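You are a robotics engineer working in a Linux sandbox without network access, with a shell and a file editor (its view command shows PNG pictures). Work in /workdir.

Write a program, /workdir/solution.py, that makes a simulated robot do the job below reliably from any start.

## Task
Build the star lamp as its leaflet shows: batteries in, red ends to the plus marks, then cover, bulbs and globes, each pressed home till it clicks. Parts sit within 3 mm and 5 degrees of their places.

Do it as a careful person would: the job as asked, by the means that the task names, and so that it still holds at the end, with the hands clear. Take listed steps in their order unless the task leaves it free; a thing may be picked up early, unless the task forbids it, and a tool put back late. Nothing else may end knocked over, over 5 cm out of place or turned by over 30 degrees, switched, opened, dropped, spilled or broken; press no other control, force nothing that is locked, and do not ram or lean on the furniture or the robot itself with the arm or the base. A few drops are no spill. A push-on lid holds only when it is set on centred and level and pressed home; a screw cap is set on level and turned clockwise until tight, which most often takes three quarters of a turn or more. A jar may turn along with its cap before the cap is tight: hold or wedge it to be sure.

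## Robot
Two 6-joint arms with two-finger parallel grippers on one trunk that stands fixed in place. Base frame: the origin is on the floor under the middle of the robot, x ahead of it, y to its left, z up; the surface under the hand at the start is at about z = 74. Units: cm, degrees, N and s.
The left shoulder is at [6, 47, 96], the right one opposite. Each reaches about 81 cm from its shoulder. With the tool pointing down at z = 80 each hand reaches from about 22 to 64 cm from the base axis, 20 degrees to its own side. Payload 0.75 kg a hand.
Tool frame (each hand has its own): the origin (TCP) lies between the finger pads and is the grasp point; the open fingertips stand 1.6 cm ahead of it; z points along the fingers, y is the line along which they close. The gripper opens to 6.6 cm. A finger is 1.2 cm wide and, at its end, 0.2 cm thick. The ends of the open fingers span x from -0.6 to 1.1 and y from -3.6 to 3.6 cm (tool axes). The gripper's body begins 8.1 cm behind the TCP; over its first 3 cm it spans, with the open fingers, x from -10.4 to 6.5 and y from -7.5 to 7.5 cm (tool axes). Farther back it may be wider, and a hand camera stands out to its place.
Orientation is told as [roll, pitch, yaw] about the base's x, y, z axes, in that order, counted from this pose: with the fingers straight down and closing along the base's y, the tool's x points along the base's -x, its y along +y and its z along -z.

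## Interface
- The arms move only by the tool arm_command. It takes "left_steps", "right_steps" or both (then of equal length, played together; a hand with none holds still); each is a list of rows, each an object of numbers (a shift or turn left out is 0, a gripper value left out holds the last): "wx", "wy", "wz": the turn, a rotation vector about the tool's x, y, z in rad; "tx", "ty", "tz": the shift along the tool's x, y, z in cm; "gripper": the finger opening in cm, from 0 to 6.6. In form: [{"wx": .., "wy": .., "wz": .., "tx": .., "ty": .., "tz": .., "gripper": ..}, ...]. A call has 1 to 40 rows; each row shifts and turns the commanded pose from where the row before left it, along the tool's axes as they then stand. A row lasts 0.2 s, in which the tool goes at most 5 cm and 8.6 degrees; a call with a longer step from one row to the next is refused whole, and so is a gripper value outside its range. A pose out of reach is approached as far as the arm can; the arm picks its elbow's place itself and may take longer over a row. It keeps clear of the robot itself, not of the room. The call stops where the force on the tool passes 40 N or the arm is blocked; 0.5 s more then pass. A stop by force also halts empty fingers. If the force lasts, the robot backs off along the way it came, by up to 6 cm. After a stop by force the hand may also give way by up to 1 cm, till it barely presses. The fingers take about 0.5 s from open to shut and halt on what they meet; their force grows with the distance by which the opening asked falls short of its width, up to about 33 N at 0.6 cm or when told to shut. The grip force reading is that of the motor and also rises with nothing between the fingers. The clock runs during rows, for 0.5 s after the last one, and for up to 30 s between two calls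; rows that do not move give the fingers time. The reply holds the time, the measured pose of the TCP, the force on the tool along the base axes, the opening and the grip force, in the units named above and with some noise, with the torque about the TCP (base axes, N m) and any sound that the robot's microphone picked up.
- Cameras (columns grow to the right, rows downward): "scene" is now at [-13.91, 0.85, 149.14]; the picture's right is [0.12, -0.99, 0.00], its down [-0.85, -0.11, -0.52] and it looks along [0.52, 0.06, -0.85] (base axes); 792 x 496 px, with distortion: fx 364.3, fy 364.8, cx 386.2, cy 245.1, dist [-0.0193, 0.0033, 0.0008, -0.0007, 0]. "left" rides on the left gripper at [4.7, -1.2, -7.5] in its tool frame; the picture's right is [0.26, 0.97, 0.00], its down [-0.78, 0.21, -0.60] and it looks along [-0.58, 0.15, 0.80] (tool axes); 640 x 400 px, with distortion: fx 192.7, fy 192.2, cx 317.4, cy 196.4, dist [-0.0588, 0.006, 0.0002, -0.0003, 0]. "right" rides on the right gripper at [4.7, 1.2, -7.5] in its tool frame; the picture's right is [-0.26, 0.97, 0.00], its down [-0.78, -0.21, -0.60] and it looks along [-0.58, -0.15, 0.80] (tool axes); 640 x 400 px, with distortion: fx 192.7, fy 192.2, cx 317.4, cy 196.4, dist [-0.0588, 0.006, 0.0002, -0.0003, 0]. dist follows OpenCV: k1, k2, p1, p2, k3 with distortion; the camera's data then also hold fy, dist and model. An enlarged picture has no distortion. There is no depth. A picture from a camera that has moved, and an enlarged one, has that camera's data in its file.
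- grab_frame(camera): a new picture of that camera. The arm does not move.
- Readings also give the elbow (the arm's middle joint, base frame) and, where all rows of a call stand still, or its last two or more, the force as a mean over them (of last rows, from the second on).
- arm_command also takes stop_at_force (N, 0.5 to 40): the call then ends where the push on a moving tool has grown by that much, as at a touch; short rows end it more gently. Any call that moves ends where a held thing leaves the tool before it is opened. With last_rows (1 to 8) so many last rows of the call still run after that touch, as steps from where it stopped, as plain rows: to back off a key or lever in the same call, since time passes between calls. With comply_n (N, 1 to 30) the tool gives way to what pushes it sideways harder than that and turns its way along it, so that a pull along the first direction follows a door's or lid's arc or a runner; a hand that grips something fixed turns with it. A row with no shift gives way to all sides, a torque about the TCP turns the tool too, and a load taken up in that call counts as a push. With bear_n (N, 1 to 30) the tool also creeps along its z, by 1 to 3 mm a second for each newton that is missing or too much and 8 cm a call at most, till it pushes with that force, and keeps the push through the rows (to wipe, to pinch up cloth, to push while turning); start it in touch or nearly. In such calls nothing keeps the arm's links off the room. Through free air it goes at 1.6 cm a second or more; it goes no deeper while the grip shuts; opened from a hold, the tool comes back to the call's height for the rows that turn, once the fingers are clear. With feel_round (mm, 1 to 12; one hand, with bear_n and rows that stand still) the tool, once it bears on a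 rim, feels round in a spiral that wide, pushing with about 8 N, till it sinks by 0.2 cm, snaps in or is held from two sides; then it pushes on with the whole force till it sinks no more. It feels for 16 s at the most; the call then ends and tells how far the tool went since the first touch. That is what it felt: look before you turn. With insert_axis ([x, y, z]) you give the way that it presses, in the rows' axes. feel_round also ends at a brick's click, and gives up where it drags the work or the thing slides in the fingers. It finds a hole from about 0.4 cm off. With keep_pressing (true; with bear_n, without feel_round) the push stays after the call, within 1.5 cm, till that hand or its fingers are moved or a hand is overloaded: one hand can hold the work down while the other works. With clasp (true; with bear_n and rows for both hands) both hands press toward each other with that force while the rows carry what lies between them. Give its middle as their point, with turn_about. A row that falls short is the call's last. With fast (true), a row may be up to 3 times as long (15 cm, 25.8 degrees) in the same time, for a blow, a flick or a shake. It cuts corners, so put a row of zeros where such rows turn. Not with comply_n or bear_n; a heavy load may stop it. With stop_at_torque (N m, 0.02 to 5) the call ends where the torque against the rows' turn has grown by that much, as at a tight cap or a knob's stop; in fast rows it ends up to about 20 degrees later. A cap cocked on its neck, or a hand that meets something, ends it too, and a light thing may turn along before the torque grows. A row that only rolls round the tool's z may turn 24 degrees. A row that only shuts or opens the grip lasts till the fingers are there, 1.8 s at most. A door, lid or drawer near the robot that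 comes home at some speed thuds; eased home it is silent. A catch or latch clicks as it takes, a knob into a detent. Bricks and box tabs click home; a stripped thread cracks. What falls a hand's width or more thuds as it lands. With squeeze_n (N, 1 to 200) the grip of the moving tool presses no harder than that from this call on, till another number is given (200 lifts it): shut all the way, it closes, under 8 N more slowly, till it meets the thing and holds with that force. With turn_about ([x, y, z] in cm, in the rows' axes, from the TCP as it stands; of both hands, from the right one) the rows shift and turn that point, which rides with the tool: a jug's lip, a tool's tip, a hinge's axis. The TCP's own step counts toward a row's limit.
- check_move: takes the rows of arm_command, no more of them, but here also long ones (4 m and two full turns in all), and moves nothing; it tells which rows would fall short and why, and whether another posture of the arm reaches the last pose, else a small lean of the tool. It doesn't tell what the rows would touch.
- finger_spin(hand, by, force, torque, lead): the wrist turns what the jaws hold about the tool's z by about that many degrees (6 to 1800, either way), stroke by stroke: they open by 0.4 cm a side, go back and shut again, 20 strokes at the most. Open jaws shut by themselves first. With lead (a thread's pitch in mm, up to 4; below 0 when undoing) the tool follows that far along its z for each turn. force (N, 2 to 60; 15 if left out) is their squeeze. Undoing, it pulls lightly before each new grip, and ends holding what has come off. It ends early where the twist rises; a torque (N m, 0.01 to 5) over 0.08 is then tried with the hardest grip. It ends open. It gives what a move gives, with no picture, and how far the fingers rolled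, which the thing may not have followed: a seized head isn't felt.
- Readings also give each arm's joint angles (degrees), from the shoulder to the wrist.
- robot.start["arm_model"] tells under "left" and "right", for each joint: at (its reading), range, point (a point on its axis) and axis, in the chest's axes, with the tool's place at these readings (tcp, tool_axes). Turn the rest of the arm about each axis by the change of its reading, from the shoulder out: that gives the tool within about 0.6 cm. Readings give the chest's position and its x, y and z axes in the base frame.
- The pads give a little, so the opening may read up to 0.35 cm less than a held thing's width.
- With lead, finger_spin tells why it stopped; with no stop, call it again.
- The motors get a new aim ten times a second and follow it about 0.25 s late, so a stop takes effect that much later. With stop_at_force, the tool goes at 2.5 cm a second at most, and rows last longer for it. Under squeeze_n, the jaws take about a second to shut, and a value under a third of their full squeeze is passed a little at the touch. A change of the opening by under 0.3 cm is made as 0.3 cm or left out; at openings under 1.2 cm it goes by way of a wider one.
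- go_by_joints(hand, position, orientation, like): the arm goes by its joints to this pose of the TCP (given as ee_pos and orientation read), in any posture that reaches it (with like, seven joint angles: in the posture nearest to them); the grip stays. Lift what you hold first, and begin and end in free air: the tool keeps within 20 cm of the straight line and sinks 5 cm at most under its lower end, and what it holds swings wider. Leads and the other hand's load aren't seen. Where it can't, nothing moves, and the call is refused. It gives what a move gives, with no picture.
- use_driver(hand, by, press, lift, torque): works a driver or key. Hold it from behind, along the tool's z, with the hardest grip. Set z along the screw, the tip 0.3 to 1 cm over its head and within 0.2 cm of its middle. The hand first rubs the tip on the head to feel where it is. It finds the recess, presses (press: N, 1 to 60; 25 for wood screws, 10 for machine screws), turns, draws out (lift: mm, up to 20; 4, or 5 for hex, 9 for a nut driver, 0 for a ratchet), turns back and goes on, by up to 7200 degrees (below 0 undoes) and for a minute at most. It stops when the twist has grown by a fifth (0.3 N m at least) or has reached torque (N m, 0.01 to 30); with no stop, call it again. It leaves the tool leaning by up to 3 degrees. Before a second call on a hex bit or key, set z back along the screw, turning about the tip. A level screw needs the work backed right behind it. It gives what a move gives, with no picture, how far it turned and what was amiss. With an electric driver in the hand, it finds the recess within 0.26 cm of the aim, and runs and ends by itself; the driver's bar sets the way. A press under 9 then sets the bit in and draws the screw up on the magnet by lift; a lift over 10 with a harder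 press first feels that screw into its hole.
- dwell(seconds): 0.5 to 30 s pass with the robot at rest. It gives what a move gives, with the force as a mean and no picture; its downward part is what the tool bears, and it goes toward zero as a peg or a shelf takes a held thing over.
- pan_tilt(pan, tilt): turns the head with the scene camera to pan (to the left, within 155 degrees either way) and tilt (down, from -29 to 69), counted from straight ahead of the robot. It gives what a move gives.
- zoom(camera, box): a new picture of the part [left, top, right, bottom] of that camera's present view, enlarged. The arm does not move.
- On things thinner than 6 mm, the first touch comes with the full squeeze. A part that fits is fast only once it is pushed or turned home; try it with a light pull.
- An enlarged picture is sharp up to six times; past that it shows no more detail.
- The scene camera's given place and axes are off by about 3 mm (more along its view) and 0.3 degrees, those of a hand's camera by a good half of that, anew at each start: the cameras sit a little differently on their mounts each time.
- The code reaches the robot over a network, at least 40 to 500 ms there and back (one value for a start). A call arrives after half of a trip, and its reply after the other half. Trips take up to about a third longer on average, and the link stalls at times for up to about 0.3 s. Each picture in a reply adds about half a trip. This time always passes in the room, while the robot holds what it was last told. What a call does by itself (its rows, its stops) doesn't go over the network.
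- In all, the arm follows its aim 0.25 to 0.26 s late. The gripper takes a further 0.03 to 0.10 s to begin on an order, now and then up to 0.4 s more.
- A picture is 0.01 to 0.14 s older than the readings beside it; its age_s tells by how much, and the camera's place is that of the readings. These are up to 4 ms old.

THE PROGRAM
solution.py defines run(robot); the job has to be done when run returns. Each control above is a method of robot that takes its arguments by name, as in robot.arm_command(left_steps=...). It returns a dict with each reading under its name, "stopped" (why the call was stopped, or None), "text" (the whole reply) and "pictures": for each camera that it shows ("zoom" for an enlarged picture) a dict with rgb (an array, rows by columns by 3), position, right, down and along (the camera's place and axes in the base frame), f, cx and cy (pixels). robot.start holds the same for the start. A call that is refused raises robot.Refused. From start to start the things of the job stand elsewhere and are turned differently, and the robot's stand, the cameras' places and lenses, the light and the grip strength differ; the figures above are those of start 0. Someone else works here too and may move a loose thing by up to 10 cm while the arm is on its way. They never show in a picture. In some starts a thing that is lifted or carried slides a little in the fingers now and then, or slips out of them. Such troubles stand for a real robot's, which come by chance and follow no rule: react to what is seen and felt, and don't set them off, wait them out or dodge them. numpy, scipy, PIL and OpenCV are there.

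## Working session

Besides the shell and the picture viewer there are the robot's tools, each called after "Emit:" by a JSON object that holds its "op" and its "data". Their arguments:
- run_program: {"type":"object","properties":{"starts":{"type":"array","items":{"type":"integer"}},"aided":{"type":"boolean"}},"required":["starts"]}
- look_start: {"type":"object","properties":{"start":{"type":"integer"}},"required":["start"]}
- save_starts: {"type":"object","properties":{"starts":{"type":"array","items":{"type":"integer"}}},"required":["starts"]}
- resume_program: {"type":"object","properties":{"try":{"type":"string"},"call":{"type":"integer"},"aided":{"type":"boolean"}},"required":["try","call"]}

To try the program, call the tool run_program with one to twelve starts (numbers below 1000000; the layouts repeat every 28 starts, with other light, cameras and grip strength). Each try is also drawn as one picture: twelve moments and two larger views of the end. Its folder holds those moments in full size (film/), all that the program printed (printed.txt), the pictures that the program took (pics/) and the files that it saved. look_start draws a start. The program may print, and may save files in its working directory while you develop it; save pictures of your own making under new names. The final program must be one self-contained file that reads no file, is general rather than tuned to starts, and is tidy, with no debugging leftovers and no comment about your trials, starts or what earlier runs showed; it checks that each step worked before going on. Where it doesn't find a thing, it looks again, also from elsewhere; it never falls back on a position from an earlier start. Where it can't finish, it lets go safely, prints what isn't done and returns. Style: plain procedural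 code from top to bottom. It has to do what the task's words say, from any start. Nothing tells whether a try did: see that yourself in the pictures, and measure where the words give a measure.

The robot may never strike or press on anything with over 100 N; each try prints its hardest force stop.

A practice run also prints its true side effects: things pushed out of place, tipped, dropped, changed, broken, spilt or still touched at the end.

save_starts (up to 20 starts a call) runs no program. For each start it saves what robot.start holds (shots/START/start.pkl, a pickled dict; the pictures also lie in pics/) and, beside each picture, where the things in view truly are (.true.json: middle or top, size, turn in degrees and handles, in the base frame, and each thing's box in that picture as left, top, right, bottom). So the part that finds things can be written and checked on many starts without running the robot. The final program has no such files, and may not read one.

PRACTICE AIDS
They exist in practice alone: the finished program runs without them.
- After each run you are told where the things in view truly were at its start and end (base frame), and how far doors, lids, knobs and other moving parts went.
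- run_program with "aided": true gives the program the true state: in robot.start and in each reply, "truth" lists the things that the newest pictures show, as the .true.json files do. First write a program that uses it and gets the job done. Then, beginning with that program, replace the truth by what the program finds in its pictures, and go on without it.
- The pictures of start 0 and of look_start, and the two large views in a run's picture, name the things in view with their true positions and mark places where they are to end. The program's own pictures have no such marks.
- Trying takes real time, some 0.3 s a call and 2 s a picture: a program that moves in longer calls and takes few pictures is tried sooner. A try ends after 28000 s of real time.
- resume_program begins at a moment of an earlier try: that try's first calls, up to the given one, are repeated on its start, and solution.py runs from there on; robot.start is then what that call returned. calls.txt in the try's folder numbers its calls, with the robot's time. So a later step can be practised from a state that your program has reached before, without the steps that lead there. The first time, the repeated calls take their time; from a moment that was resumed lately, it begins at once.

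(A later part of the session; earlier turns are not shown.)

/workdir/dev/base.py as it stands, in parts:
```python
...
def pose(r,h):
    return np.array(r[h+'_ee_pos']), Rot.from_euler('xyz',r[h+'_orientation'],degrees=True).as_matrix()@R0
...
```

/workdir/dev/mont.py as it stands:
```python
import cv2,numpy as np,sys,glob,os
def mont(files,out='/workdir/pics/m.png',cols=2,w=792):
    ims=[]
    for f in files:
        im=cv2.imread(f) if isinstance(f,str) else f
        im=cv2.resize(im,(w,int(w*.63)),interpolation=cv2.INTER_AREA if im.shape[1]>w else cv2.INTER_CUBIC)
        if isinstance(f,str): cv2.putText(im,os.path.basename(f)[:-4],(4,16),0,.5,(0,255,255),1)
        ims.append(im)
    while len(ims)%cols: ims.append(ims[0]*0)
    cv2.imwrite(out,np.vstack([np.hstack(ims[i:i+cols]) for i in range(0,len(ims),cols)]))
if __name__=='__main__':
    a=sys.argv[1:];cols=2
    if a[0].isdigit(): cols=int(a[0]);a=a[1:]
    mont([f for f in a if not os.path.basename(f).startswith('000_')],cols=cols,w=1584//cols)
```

Emit:
{"op": "run_program", "data": {"starts": [0,1], "aided": true}}

```text
start 0: the program ran to its end; ended at 368 s after 205 calls; force stops 0; side effects: none; picture: runs/007_start0/film.png
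truly, at the start (base frame, cm): marquee star middle [56.1, 0.0, 76.7], turned -90.0 degrees; green battery middle [33.1, -19.8, 74.7], turned -155.0 degrees; green battery middle [40.9, -12.5, 75.6], turned -15.0 degrees; battery cover middle [43.4, -36.2, 75.9], turned -90.0 degrees; amber bulb middle [49.0, 16.0, 75.6], turned 15.0 degrees; amber bulb middle [37.7, 18.8, 74.6], turned -147.0 degrees; amber bulb middle [41.5, 18.6, 75.5], turned 67.0 degrees; amber bulb middle [50.3, 31.9, 75.5], turned -14.0 degrees; amber bulb middle [44.1, 37.3, 75.5], turned -96.0 degrees; white globe middle [54.8, 32.2, 76.7], turned 39.0 degrees; white globe middle [64.9, 33.2, 76.7], turned 54.0 degrees; white globe middle [61.5, -15.8, 76.7], turned -32.0 degrees; white globe middle [68.7, -24.0, 76.7], turned -53.0 degrees; white globe middle [70.3, -32.2, 76.7], turned 75.0 degrees; star lamp board middle [56.2, 0.0, 74.9], turned -90.0 degrees
truly, at the end (base frame, cm): marquee star middle [56.6, 5.0, 76.7], turned -90.0 degrees; green battery middle [33.1, -19.8, 74.7], turned -155.0 degrees; green battery middle [40.9, -12.5, 75.6], turned -15.0 degrees; battery cover middle [43.4, -36.2, 75.9], turned -90.0 degrees; amber bulb middle [49.0, 16.0, 75.6], turned 15.0 degrees; amber bulb middle [37.7, 18.8, 74.6], turned -147.0 degrees; amber bulb middle [41.5, 18.6, 75.5], turned 67.0 degrees; amber bulb middle [50.3, 31.9, 75.5], turned -14.0 degrees; amber bulb middle [44.1, 37.3, 75.5], turned -96.0 degrees; white globe middle [54.8, 32.2, 76.7], turned 39.0 degrees; white globe middle [64.9, 33.2, 76.7], turned 54.0 degrees; white globe middle [61.5, -15.8, 76.7], turned -32.0 degrees; white globe middle [68.7, -24.0, 76.7], turned -53.0 degrees; white globe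 middle [70.3, -32.2, 76.7], turned 75.0 degrees
6.4 cmd [46.02  7.55 87.15] err [-0.47  0.09  0.17] [-0.3  -0.65  0.57  0.64  0.48 -0.55] F [-7.8, 6.4, 2.4] w 6.59 
left t 283.2 cmd [47.16 21.17 89.1 ] err [-0.19 -0.12 -1.32] [-0.18  1.72 -0.08 -0.23 -0.15  0.62] F [11.0, -3.6, -4.8] w 6.59 
left t 288.0 cmd [52.54  7.45 87.34] err [-0.28  0.17  0.25] [ 0.16 -0.66  0.59 -0.87  0.53  0.84] F [-8.7, 7.1, 0.9] w 6.59 
left t 292.0 cmd [50.12 14.42 88.94] err [-0.24 -0.15 -1.33] [-0.14  1.69 -0.51  0.36  0.58 -0.73] F [10.6, -4.6, -4.0] w 6.59 
left t 298.8 cmd [42.09 16.48 88.19] err [-0.37  0.26 -1.5 ] [ 0.12  1.59  0.46 -0.3  -0.08 -0.36] F [0.2, 0.3, -6.4] w 6.59 
left t 305.0 cmd [42.37 17.7  86.72] err [-0.19  0.12 -1.  ] [ 0.18  1.37 -0.28 -0.6   0.58  0.96] F [8.9, -6.5, -3.1] w 6.59 
left t 309.2 cmd [35.16 20.87 90.48] err [-0.09 -0.01 -0.37] [ 0.21  0.69 -0.18  0.4   0.67 -0.39] F [8.0, -3.7, -2.3] w 6.59 
left t 313.6 cmd [44.73  7.13 90.9 ] err [-0.17  0.26  0.32] [ 0.19 -0.88  1.   -0.67 -0.25  1.02] F [-8.4, 6.4, -0.3] w 6.59 
left t 316.8 cmd [44.52 -3.02 88.57] err [-0.18  0.43  0.25] [ 0.16 -0.9   0.78 -1.42  0.5   1.12] F [-5.8, 9.0, 2.7] w 6.59 
left t 323.0 cmd [52.01 -0.84 91.21] err [-0.18 -0.    0.2 ] [-0.08 -0.73  1.02 -0.05 -0.47 -0.14] F [-10.1, 13.2, -1.3] w 6.59 
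left t 332.8 cmd [59.68 26.52 91.23] err [-0.24 -0.11 -1.84] [ 0.06  2.03 -0.2  -0.71  0.5   0.83] F [14.2, -2.5, -2.9] w 6.59 
left t 346.6 cmd [52.77  0.6  88.76] err [-0.03  0.15  0.24] [ 0.19 -0.68  0.84 -0.42 -0.21 -0.15] F [-15.8, 15.9, -2.4] w 6.59 
left t 349.0 cmd [52.77  0.6  93.76] err [0.08 0.14 0.37] [-0.27 -0.16  0.26] F [-8.8, 8.9, -0.2] w 6.59 
left t 352.1 cmd [36. 20. 90.] err [-0.03  0.01 -0.63] [-0.04  1.26 -0.55  0.05  0.6   0.75] F [7.7, -7.7, -1.8] w 6.59 
left t 353.6 cmd [36. 20. 90.] err [-0.16  0.14 -0.68] [ 0.84  1.03 -0.32] F [7.1, -7.7, -2.3] w 6.59 
left t 355.4 cmd [36. 20. 90.] err [-0.18  0.16 -0.67] [ 0.84  1.03 -0.32] F [6.6, -6.2, -1.8] w 4.0 
left t 357.2 cmd [36. 20. 90.] err [-0.18  0.16 -0.64] [ 0.76  0.97 -0.32] F [2.5, -2.8, -3.4] w 2.0 
left t 359.1 cmd [36. 20. 90.] err [-0.16  0.17 -0.58] [ 0.76  0.97 -0.32] F [4.6, -4.6, -4.0] w 1.2 
left t 360.7 cmd [36. 20. 90.] err [-0.16  0.18 -0.55] [ 0.76  0.97 -0.12] F [3.6, -3.1, -2.5] w 0.0 
left t 362.9 cmd [36. 20. 90.] err [-0.17  0.18 -0.53] [ 0.68  0.91 -0.12] F [4.5, -3.8, -2.1] w 6.59 
left t 367.9 cmd [ 30.  50. 108.] err [ 0.31  0.19 -0.37] [ 1.    1.06 -0.15 -0.8  -0.18  1.65] F [7.5, 1.2, 2.4] w 6.59 
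1798298925.3508852

start 1: the program ran to its end; ended at 371 s after 205 calls; force stops 0; side effects: none; picture: runs/007_start1/film.png
truly, at the start (base frame, cm): marquee star middle [56.1, 0.0, 76.7], turned -90.0 degrees; green battery middle [40.0, -14.0, 75.6], turned 83.0 degrees; green battery middle [22.9, -8.4, 74.7], turned 10.0 degrees; battery cover middle [49.2, -31.9, 75.9], turned -132.0 degrees; amber bulb middle [35.1, 19.5, 74.6], turned -119.0 degrees; amber bulb middle [40.0, 32.5, 75.5], turned -27.0 degrees; amber bulb middle [42.5, 20.0, 75.5], turned 122.0 degrees; amber bulb middle [49.8, 35.2, 75.5], turned -33.0 degrees; amber bulb middle [50.8, 29.5, 75.5], turned -20.0 degrees; white globe middle [56.8, 23.8, 76.7], turned 163.0 degrees; white globe middle [68.1, 24.0, 76.7], turned -37.0 degrees; white globe middle [56.1, -23.5, 76.7], turned -172.0 degrees; white globe middle [70.6, -29.0, 76.7], turned -170.0 degrees; white globe middle [64.1, -35.8, 76.7], turned 28.0 degrees; star lamp board middle [56.2, 0.0, 74.9], turned -90.0 degrees
truly, at the end (base frame, cm): marquee star middle [56.1, 0.0, 76.7], turned -90.0 degrees; green battery middle [40.0, -14.0, 75.6], turned 83.0 degrees; green battery middle [22.9, -8.4, 74.7], turned 10.0 degrees; battery cover middle [49.2, -31.9, 75.9], turned -132.0 degrees; amber bulb middle [35.1, 19.5, 74.6], turned -119.0 degrees; amber bulb middle [40.0, 32.5, 75.5], turned -27.0 degrees; amber bulb middle [42.5, 20.0, 75.5], turned 122.0 degrees; amber bulb middle [49.8, 35.2, 75.5], turned -33.0 degrees; amber bulb middle [50.8, 29.5, 75.5], turned -20.0 degrees; white globe middle [56.8, 23.8, 76.7], turned 163.0 degrees; white globe middle [68.1, 24.0,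 76.7], turned -37.0 degrees; white globe middle [56.1, -23.5, 76.7], turned -172.0 degrees; white globe middle [70.6, -29.0, 76.7], turned -170.0 degrees; white globe middle [64.1, -35.8, 76.7], turned 28.0 degrees
.1 cmd [44.87  4.42 86.55] err [-0.24  0.19 -1.6 ] [-0.09  1.65 -0.09  0.09  0.15  0.57] F [11.8, -14.3, -2.2] w 6.59 
left t 296.9 cmd [48.59  2.52 85.87] err [-0.33 -0.04 -1.66] [-0.26  1.85 -0.65  0.41  0.51 -0.53] F [12.4, -10.8, -2.9] w 6.59 
left t 303.0 cmd [43.08  0.6  91.31] err [ 0.01  0.39 -2.01] [0.29 1.89 0.07 0.03 0.25 0.3 ] F [2.2, -1.5, -5.2] w 6.59 
left t 307.6 cmd [45.68 23.62 91.76] err [ 0.08 -0.35 -0.91] [ 0.02  1.75 -0.98 -0.9   0.38  0.19] F [10.2, -6.6, -1.0] w 6.59 
left t 311.8 cmd [35.23 -4.57 87.41] err [0.17 0.23 0.67] [ 0.23 -0.91  0.43 -0.06  0.17  0.65] F [-5.6, 15.3, -0.3] w 6.59 
left t 319.0 cmd [57.19 -0.29 89.32] err [-0.14 -0.14  0.41] [-0.1   0.03 -0.96 -0.56  1.07  0.33] F [-14.6, 15.4, 0.6] w 6.59 
left t 323.2 cmd [37.43 -1.41 91.45] err [ 0.31  0.05 -1.67] [ 0.2   2.2  -0.94  0.26  0.18  0.74] F [9.2, -15.6, -1.0] w 6.59 
left t 328.2 cmd [51.19 14.87 86.11] err [-0.26 -0.07 -1.53] [ 0.08  1.97 -0.49 -0.37  0.83  0.89] F [10.6, -4.9, -5.2] w 6.59 
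left t 333.4 cmd [53.74 13.78 90.3 ] err [-0.37 -0.06 -0.89] [-0.03  0.74  0.38 -0.77  0.35  0.71] F [-6.0, 1.3, -3.6] w 6.59 
left t 336.1 cmd [65.94 20.65 86.44] err [-0.31 -0.1   0.33] [ 0.06 -0.79  1.11 -1.04  0.03  0.88] F [-16.7, 3.6, 0.0] w 6.59 
left t 342.3 cmd [33.27  0.24 91.89] err [ 0.22  0.22 -1.09] [ 0.23  1.26 -0.25  0.2   0.43 -0.27] F [6.1, -11.8, -2.4] w 6.59 
left t 349.9 cmd [51.65 16.23 90.46] err [-0.21 -0.08  0.36] [-0.05 -0.79  0.56 -0.46 -0.43 -0.21] F [-9.1, 8.8, -0.3] w 6.59 
left t 352.3 cmd [51.65 16.23 95.46] err [-0.09  0.06 -1.87] [ 1.09  1.52 -0.34] F [-0.5, 0.0, -4.6] w 6.59 
left t 354.6 cmd [36. 20. 90.] err [ 0.27  0.11 -0.69] [ 0.37  1.1  -0.19 -0.   -0.4   1.09] F [7.6, -7.2, -2.2] w 6.59 
left t 356.1 cmd [36. 20. 90.] err [ 0.18  0.2  -0.68] [ 0.51  0.65 -0.51] F [7.2, -6.1, -3.4] w 6.59 
left t 357.9 cmd [36. 20. 90.] err [ 0.17  0.22 -0.67] [ 0.51  0.65 -0.31] F [6.4, -6.3, -2.4] w 4.0 
left t 359.8 cmd [36. 20. 90.] err [ 0.15  0.23 -0.65] [ 0.51  0.65 -0.21] F [5.8, -5.9, -2.0] w 2.0 
left t 361.6 cmd [36. 20. 90.] err [ 0.14  0.25 -0.64] [ 0.51  0.65 -0.21] F [6.2, -5.7, -1.5] w 1.2 
left t 363.4 cmd [36. 20. 90.] err [ 0.11  0.25 -0.62] [ 0.51  0.65 -0.21] F [6.5, -5.6, -1.9] w 0.0 
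left t 365.5 cmd [36. 20. 90.] err [ 0.11  0.26 -0.6 ] [ 0.51  0.65 -0.31] F [4.6, -4.8, -2.4] w 6.59 
left t 370.5 cmd [ 30.  50. 108.] err [ 0.45  0.2  -0.26] [ 1.09  1.15 -0.44 -0.94 -0.26  1.64] F [8.6, 0.7, 3.3] w 6.59 
1798298929.3966393
```

```bash
cd /workdir; ls runs
```

```text
002_start1
004_start0
005_start0
006_start0
007_start0
007_start1
```

```bash
cd /workdir; head -1 runs/007_start0/printed.txt; head -1 runs/007_start1/printed.txt; python3 - <<'E'
import pickle,numpy as np,sys
sys.path.insert(0,'dev');from mont import mont
L=pickle.load(open('runs/007_start0/log.pkl','rb'))
last=None
for e in L:
    if e[0]=='go' and 'truth' in e[4]:
        s=[t['centre'] for t in e[4]['truth'] if t['name']=='marquee star']
        if s and s!=last: print(e[4]['time_s'],e[1],e[2],s);last=s
print(e[4].keys())
P=[e[2] for e in L if e[0]=='pic'];print([p['rgb'].shape[:2] for p in P])
mont([p['rgb'][...,::-1].copy() for p in P[2:14]+P[30:36]],cols=3,w=528)
E
```

```text
1798298326.1648614
1798298327.4596028
3.0 left [ 30.  50. 108.] [[56.1, 0.0, 76.7]]
39.3 right [ 39.8147634  -14.93433347  90.78861547] [[56.6, 5.0, 76.7]]
dict_keys(['stopped', 'text', 'time_s', 'left_ee_pos', 'left_orientation', 'left_force', 'left_moment', 'left_width', 'left_finger_force', 'left_joint angles', 'left_elbow', 'right_ee_pos', 'right_orientation', 'right_force', 'right_moment', 'right_width', 'right_finger_force', 'right_joint angles', 'right_elbow', "left joints allow a turn about the tool's z of", 'chest position', 'chest axes', 'head pan, tilt', 'truth'])
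[(496, 792), (498, 792), (397, 640), (397, 640), (397, 640), (397, 640), (397, 640), (397, 640), (397, 640), (397, 640), (397, 640), (397, 640), (397, 640), (397, 640), (397, 640), (397, 640), (397, 640), (397, 640), (397, 640), (397, 640), (397, 640), (397, 640), (397, 640), (397, 640), (397, 640), (397, 640), (397, 640), (397, 640), (397, 640), (397, 640), (397, 640), (397, 640), (397, 640), (397, 640), (397, 640), (400, 640), (397, 640), (397, 640), (397, 640), (397, 640), (397, 640), (397, 640), (397, 640), (397, 640), (397, 640), (397, 640), (397, 640), (397, 640), (397, 640), (397, 640), (397, 640), (397, 640), (397, 640), (397, 640), (397, 640), (397, 640), (397, 640), (397, 640), (397, 640), (397, 640), (397, 640), (397, 640), (397, 640), (397, 640), (397, 640), (397, 640), (397, 640), (397, 640), (397, 640), (400, 640)]
```

View /workdir/pics/m.png

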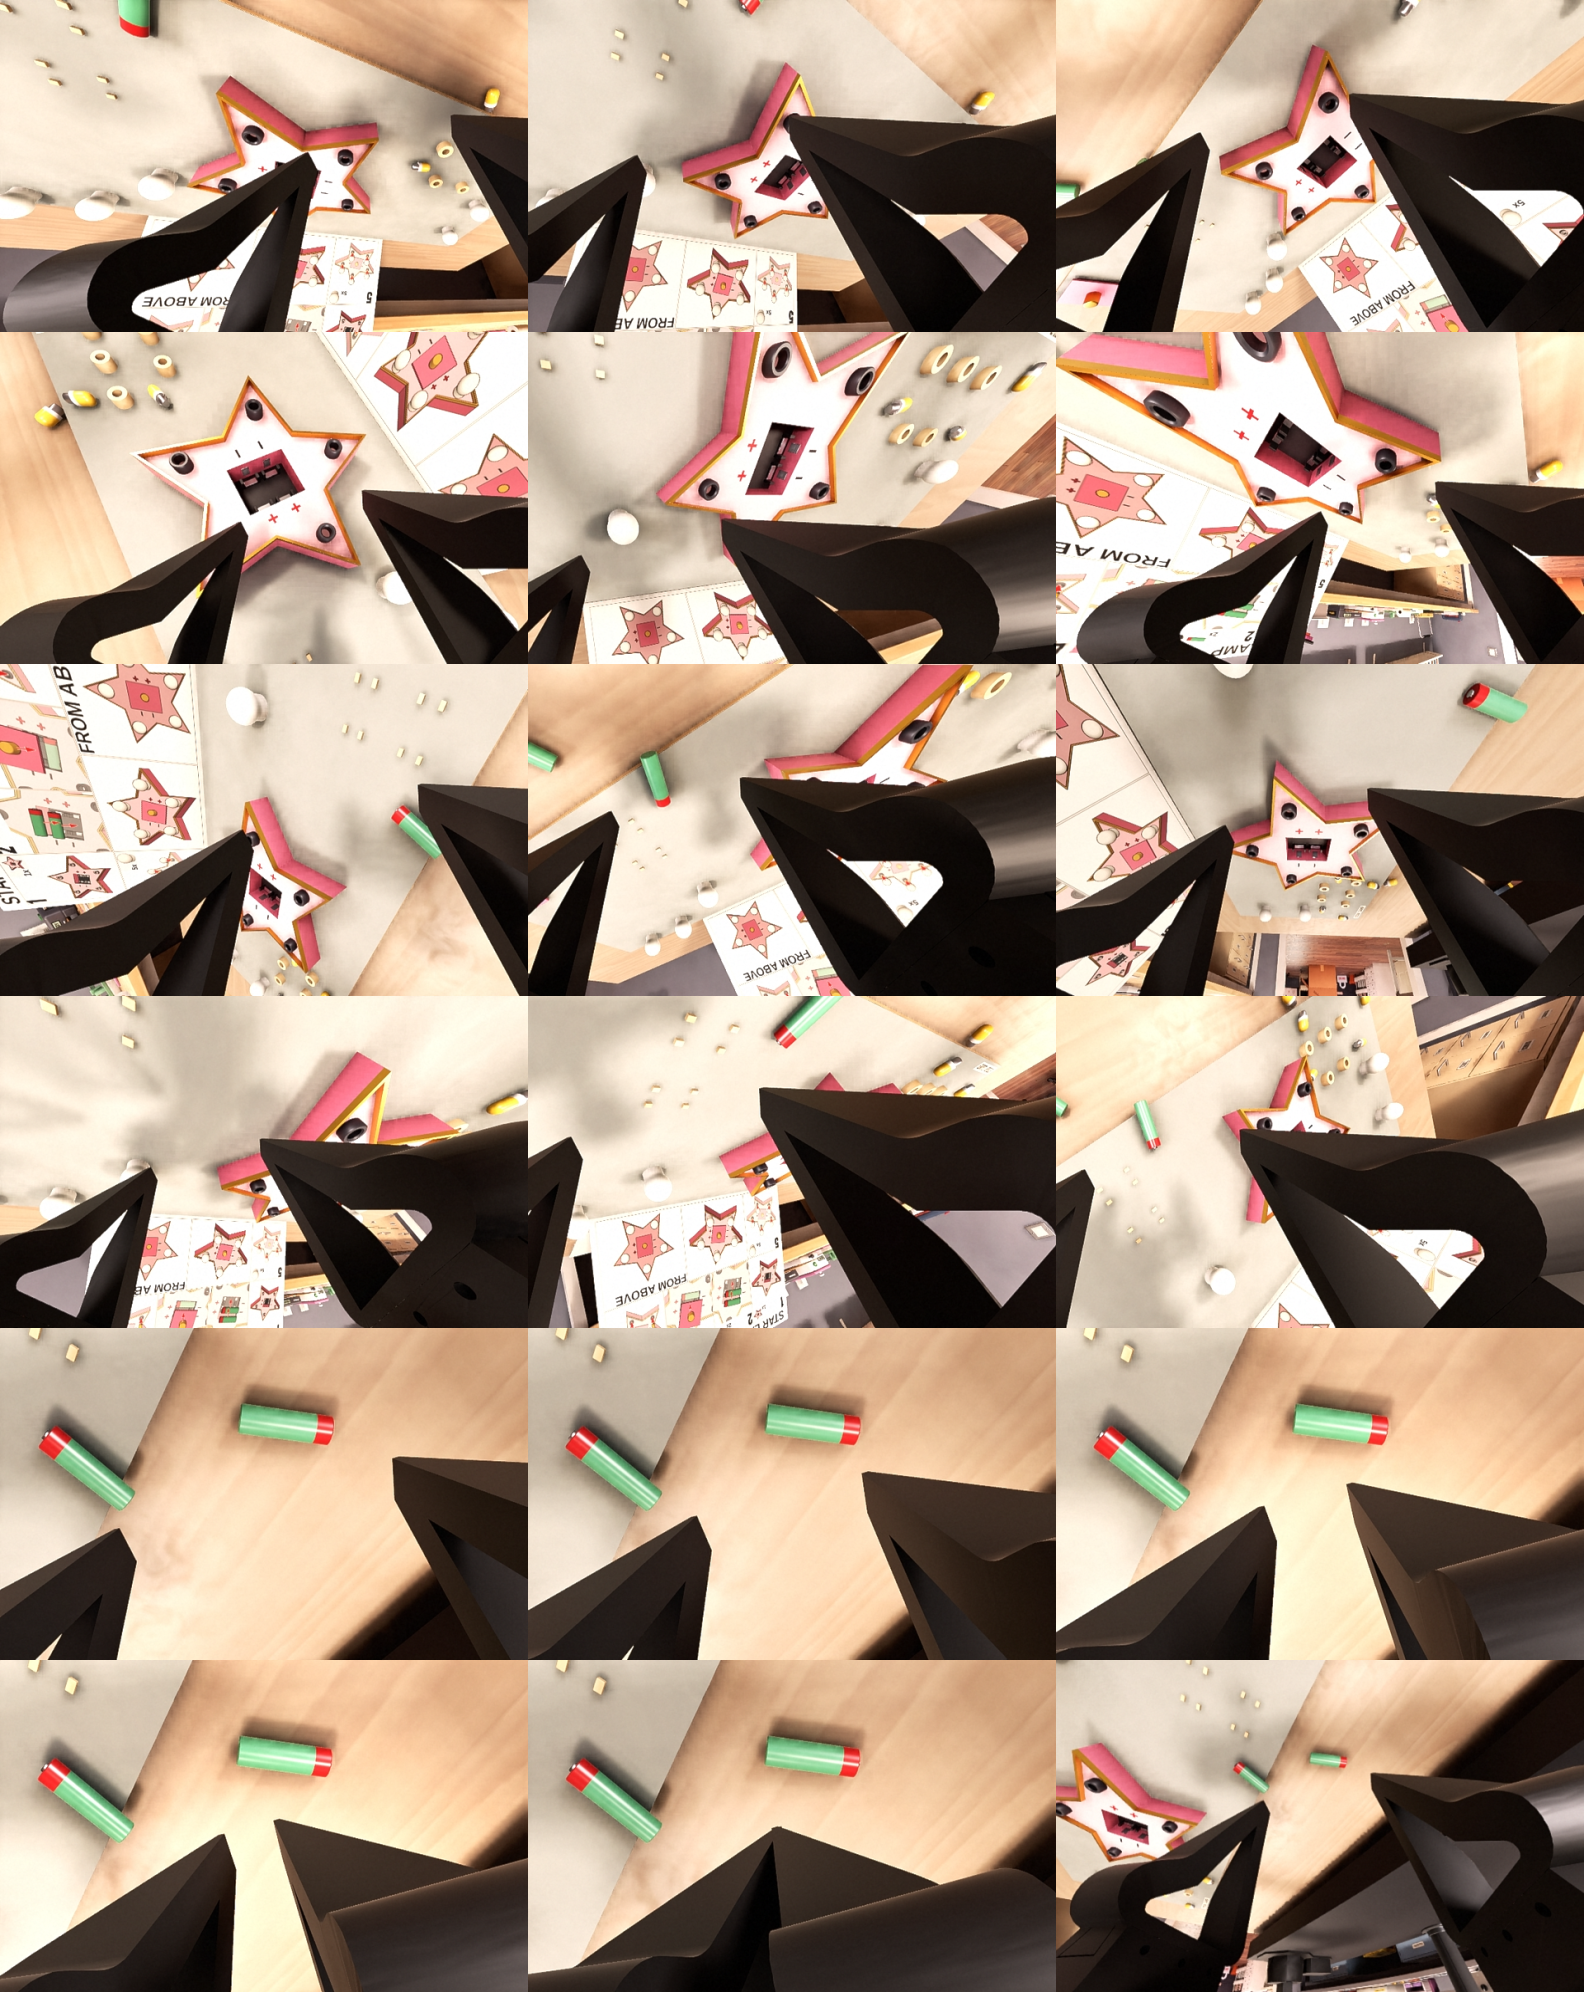

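```bash
cd /workdir; cat > /tmp/b.py <<'E'
import sys;sys.path.insert(0,'/workdir/dev')
from base import *
from scipy.optimize import least_squares
D=[]
for s in (0,1):
    L=pickle.load(open(f'runs/007_start{s}/log.pkl','rb'));k=0
    for e in L:
        if e[0]=='go': r=e[4]
        if e[0]=='pic':
            if k in list(range(30,34))+list(range(64,68)):
                c=e[2];h=e[1];p,R=pose(r,h)
                cp=R.T@(c['position']-p);cR=R.T@np.array([c['right'],c['down'],c['along']]).T
                g=c['rgb'].max(2);m=(cv2.GaussianBlur(g,(0,0),.8)<110).astype(np.uint8)
                cs=sorted(cv2.findContours(m,0,1)[0],key=cv2.contourArea)[-2:]
                out=[]
                for cc in sorted(cs,key=lambda c:c[:,0,0].mean()):
                    out.append(cv2.approxPolyDP(cc,1.6,True)[:,0].tolist())
                print(s,h,r[h+'_width'],cp,round(c['f'],1),out)
            k+=1
E
python3 /tmp/b.py
```

```text
0 right 6.59 [ 4.68  1.23 -7.51] 487.0 [[[144, 240], [126, 247], [0, 313], [0, 396], [42, 396], [72, 366], [75, 367], [59, 396], [140, 396], [164, 278]], [[476, 156], [479, 206], [523, 287], [401, 396], [639, 396], [639, 162], [486, 154]]]
0 right 4.0 [ 4.67  1.22 -7.51] 487.0 [[[203, 225], [194, 228], [0, 338], [0, 396], [113, 396], [127, 379], [128, 382], [121, 396], [204, 396], [221, 264]], [[405, 175], [412, 221], [461, 336], [461, 342], [400, 396], [639, 396], [639, 253], [631, 252], [639, 250], [639, 183], [631, 187], [623, 196], [606, 196], [414, 172]]]
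0 right 2.0 [ 4.71  1.23 -7.5 ] 487.0 [[[252, 214], [244, 215], [0, 364], [0, 384], [8, 384], [0, 386], [0, 396], [257, 396], [266, 253]], [[639, 183], [626, 192], [587, 230], [561, 227], [369, 187], [353, 187], [356, 199], [361, 203], [362, 212], [366, 219], [367, 245], [414, 383], [400, 396], [639, 396], [639, 243], [469, 289], [462, 288], [638, 241]]]
0 right 1.2 [ 4.71  1.23 -7.5 ] 487.0 [[[271, 209], [264, 210], [1, 377], [0, 381], [38, 375], [54, 375], [46, 378], [0, 384], [0, 396], [279, 396], [285, 249]], [[639, 184], [624, 194], [569, 247], [341, 191], [333, 192], [353, 248], [354, 272], [392, 396], [639, 396], [639, 240], [437, 294], [420, 296], [639, 237]]]
0 left 6.59 [ 4.77 -1.33 -7.49] 487.0 [[[155, 147], [118, 146], [0, 150], [0, 396], [226, 396], [201, 373], [166, 347], [101, 292], [153, 195]], [[477, 229], [457, 270], [483, 396], [568, 396], [543, 348], [594, 396], [639, 396], [639, 310]]]
0 left 4.0 [ 4.77 -1.33 -7.49] 487.0 [[[223, 164], [209, 163], [0, 184], [0, 396], [228, 396], [222, 388], [163, 344], [169, 325], [216, 215], [224, 170]], [[418, 216], [403, 250], [402, 264], [420, 396], [508, 396], [490, 358], [523, 396], [639, 396], [638, 332], [423, 215]]]
0 left 2.0 [ 4.77 -1.32 -7.49] 487.0 [[[275, 178], [264, 176], [64, 211], [35, 218], [0, 208], [0, 396], [227, 396], [213, 384], [213, 379], [266, 220]], [[372, 204], [358, 242], [368, 396], [639, 396], [638, 356], [634, 356], [594, 330], [384, 207]]]
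0 left 1.2 [ 4.74 -1.33 -7.46] 487.0 [[[294, 182], [287, 181], [80, 227], [0, 206], [0, 375], [8, 378], [14, 376], [16, 380], [24, 383], [31, 390], [31, 393], [27, 391], [26, 395], [17, 396], [233, 396], [284, 227]], [[353, 200], [339, 241], [347, 396], [639, 396], [639, 354], [600, 347], [561, 321], [361, 200]]]
1 right 6.59 [ 4.7   1.31 -7.54] 487.0 [[[163, 241], [156, 242], [0, 328], [0, 396], [67, 396], [95, 366], [97, 370], [83, 396], [160, 396], [181, 276]], [[482, 160], [480, 164], [483, 207], [526, 284], [530, 295], [411, 396], [639, 396], [639, 169]]]
1 right 4.0 [ 4.7   1.29 -7.51] 487.0 [[[221, 228], [212, 229], [0, 356], [0, 396], [136, 396], [143, 387], [145, 388], [143, 396], [221, 396], [236, 267]], [[414, 178], [420, 223], [466, 328], [471, 347], [412, 396], [639, 396], [639, 205], [421, 176]]]
1 right 2.0 [ 4.71  1.27 -7.51] 487.0 [[[266, 217], [259, 217], [20, 373], [19, 376], [34, 373], [37, 376], [0, 381], [0, 396], [272, 396], [279, 253]], [[364, 190], [368, 206], [372, 208], [371, 212], [374, 215], [377, 228], [381, 232], [382, 246], [380, 247], [382, 248], [383, 260], [425, 384], [412, 396], [639, 396], [639, 242], [637, 241], [639, 239], [639, 206], [603, 237], [599, 238], [376, 190]]]
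1 right 1.2 [ 4.7   1.28 -7.51] 487.0 [[[284, 211], [278, 212], [81, 344], [47, 370], [40, 373], [0, 378], [0, 396], [293, 396], [297, 250]], [[344, 196], [388, 348], [385, 350], [363, 344], [387, 352], [391, 356], [405, 396], [639, 396], [639, 206], [635, 207], [599, 238], [588, 252], [576, 254], [544, 243], [351, 194]]]
1 left 6.59 [ 4.63 -1.22 -7.49] 487.0 [[[166, 160], [154, 158], [0, 169], [0, 396], [179, 396], [178, 393], [99, 333], [101, 324], [162, 206]], [[475, 239], [457, 274], [481, 396], [561, 396], [542, 362], [541, 356], [582, 396], [639, 396], [638, 322], [484, 240]]]
1 left 4.0 [ 4.62 -1.21 -7.49] 487.0 [[[232, 177], [221, 175], [0, 208], [0, 396], [179, 396], [174, 390], [162, 383], [162, 378], [225, 220]], [[404, 260], [404, 270], [421, 396], [503, 396], [489, 368], [490, 366], [515, 396], [639, 396], [638, 346], [425, 225], [421, 224]]]
1 left 2.0 [ 4.64 -1.21 -7.48] 487.0 [[[280, 189], [274, 187], [93, 229], [56, 240], [0, 225], [0, 366], [5, 367], [5, 370], [9, 368], [10, 376], [19, 380], [19, 383], [23, 381], [26, 385], [31, 384], [33, 387], [37, 387], [32, 393], [30, 391], [24, 396], [17, 394], [16, 396], [31, 396], [33, 394], [35, 396], [219, 396], [270, 234]], [[375, 214], [361, 251], [372, 396], [639, 396], [639, 370], [629, 368], [594, 344], [386, 217]]]
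1 left 1.2 [ 4.63 -1.21 -7.49] 487.0 [[[299, 193], [285, 194], [123, 239], [98, 248], [20, 227], [0, 226], [0, 378], [20, 383], [32, 391], [19, 390], [19, 395], [11, 393], [6, 396], [243, 396], [287, 243]], [[357, 209], [344, 246], [351, 396], [639, 396], [639, 367], [599, 361], [562, 335], [365, 211]]]
```

```bash
cd /workdir; cat > dev/vis.py <<'E'
import numpy as np,cv2
from scipy.spatial.transform import Rotation as Rot
def unit(v): return v/np.linalg.norm(v,axis=-1,keepdims=True)
def project(c,P):
    d=(P-c['p'])@c['R'];z=np.maximum(d[...,2:],.5)
    return d[...,:2]/z*c['f']+[c['cx'],c['cy']]
def sample(img,uv):
    return cv2.remap(img,uv[...,0].astype(np.float32),uv[...,1].astype(np.float32),cv2.INTER_LINEAR,borderMode=cv2.BORDER_REPLICATE)
def find_edges(img,uv,n,colour,reach,least=12):
    s=np.arange(-reach-2,reach+2.01,.5)
    v=np.einsum('ijk,ik->ij',sample(img,uv[:,None]+s[None,:,None]*n[:,None]),colour)
    g=v[:,8:]-v[:,:-8];s=s[4:-4]
    k=np.clip(np.argmax(g*(1-.4*(s/reach)**2),1),1,len(s)-2);i=np.arange(len(k))
    a,b,c=g[i,k-1],g[i,k],g[i,k+1]
    ok=(b>least)&(b>=a)&(b>=c)
    return s[k]+.25*(c-a)/np.maximum(2*b-a-c,1e-3)*ok,ok
E
cat > /tmp/b.py <<'E'
import sys;sys.path.insert(0,'/workdir/dev')
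from base import *
from vis import *
from mont import mont
from scipy.optimize import least_squares
D=[]
for s in (0,1):
    L=pickle.load(open(f'runs/007_start{s}/log.pkl','rb'));k=0
    for e in L:
        if e[0]=='go': r=e[4]
        if e[0]=='pic':
            if k in list(range(30,34))+list(range(64,68)):
                c=e[2];h=e[1];p,R=pose(r,h)
                D.append((2*s+(h=='left'),r[h+'_width'],dict(c,p=R.T@(c['position']-p),R=R.T@np.array([c['right'],c['down'],c['along']]).T,img=cv2.GaussianBlur(c['rgb'].astype(np.float32),(0,0),.8))))
            k+=1
def edges(x,w):
    xa,xb,t,k1,k2,k3,dl,ky=x[:8];E=[]
    for s in (1,-1):
        y=w/2+dl
        segs=[([xa,y,1.6],[xb,y,1.6],[0,-1,.5]),([xb,y,1.6],[xb-k1*2,y+ky*2,-.4],[0,-1,0]),([xa,y+t,1.6],[xa+k2*2,y+t+k3*2,-.4],[1,.3,1]),([xa,y,1.6],[xa,y+t,1.6],[1,0,1])]
        for j,(a,b,o) in enumerate(segs):
            a,b,o=[np.array(v)*[1,s,1] for v in (a,b,o)]
            for u in np.linspace(.1,.9,10) if j<3 else [.5]: E.append((a+(b-a)*u,b-a,o,j,s))
    return [np.array(v) for v in zip(*E)]
x=np.array([.85,-.35,.2,.25,.25,.45,0,0]+[0]*12)
for reach in (25,12,6,4,3):
    obs=[]
    for i,w,c in D:
        P,T,O,J,S=edges(x,w);cc=dict(c,p=c['p']+x[8+3*i:][:3]);uv=project(cc,P);t=unit(project(cc,P+.01*T)-uv);n=t[:,::-1]*[1,-1];n*=np.sign((n*(project(cc,P+.01*O)-uv)).sum(1))[:,None]
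        d,ok=find_edges(c['img'],uv,n,np.ones((len(P),3))/3,reach,30)
        ok&=~((J<2)&(w<3)&(S*c['p'][1]>0))
        obs.append((uv+n*d[:,None],n,ok))
    def res(x):
        o=[x[8:]/.15]
        for (i,w,c),(q,n,ok) in zip(D,obs):
            o.append((((project(dict(c,p=c['p']+x[8+3*i:][:3]),edges(x,w)[0])-q)*n).sum(1))[ok])
        return np.concatenate(o)
    s=least_squares(res,x,loss='soft_l1');x=s.x;print(np.round(x[:8],3).tolist(),x[8:].reshape(4,3).round(2).tolist(),len(s.fun),np.median(np.abs(s.fun)))
ims=[]
for (i,w,c),(q,n,ok) in list(zip(D,obs))[::3]:
    im=c['rgb'][...,::-1].copy()
    for u,o in zip(project(dict(c,p=c['p']+x[8+3*i:][:3]),edges(x,w)[0]),ok): cv2.circle(im,tuple(np.round(u).astype(int)),1,(0,255,0) if o else (0,0,255),-1)
    ims.append(im)
mont(ims,cols=3,w=528)
E
python3 /tmp/b.py
```

```text
[0.84, -0.122, 0.211, 0.398, 0.186, 0.488, 0.0, 0.108] [[-0.12, -0.02, 0.3], [-0.26, 0.09, -0.03], [0.15, -0.25, -0.07], [0.18, -0.19, -0.27]] 760 0.5789877480470116
[0.863, -0.137, 0.167, 0.366, 0.179, 0.491, -0.005, 0.103] [[-0.12, -0.02, 0.33], [-0.23, 0.08, -0.09], [0.15, -0.25, -0.04], [0.17, -0.18, -0.27]] 825 0.36160180331189395
[0.861, -0.138, 0.174, 0.367, 0.179, 0.487, -0.005, 0.103] [[-0.12, -0.02, 0.33], [-0.23, 0.08, -0.09], [0.15, -0.25, -0.05], [0.17, -0.18, -0.27]] 794 0.3475298521455329
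[0.865, -0.137, 0.175, 0.371, 0.179, 0.488, -0.006, 0.105] [[-0.12, -0.02, 0.33], [-0.23, 0.08, -0.08], [0.15, -0.25, -0.04], [0.17, -0.18, -0.26]] 721 0.3353618900759667
[0.866, -0.133, 0.18, 0.375, 0.183, 0.478, -0.008, 0.107] [[-0.12, -0.02, 0.34], [-0.23, 0.08, -0.08], [0.15, -0.25, -0.04], [0.17, -0.18, -0.25]] 654 0.28908726068775314
```

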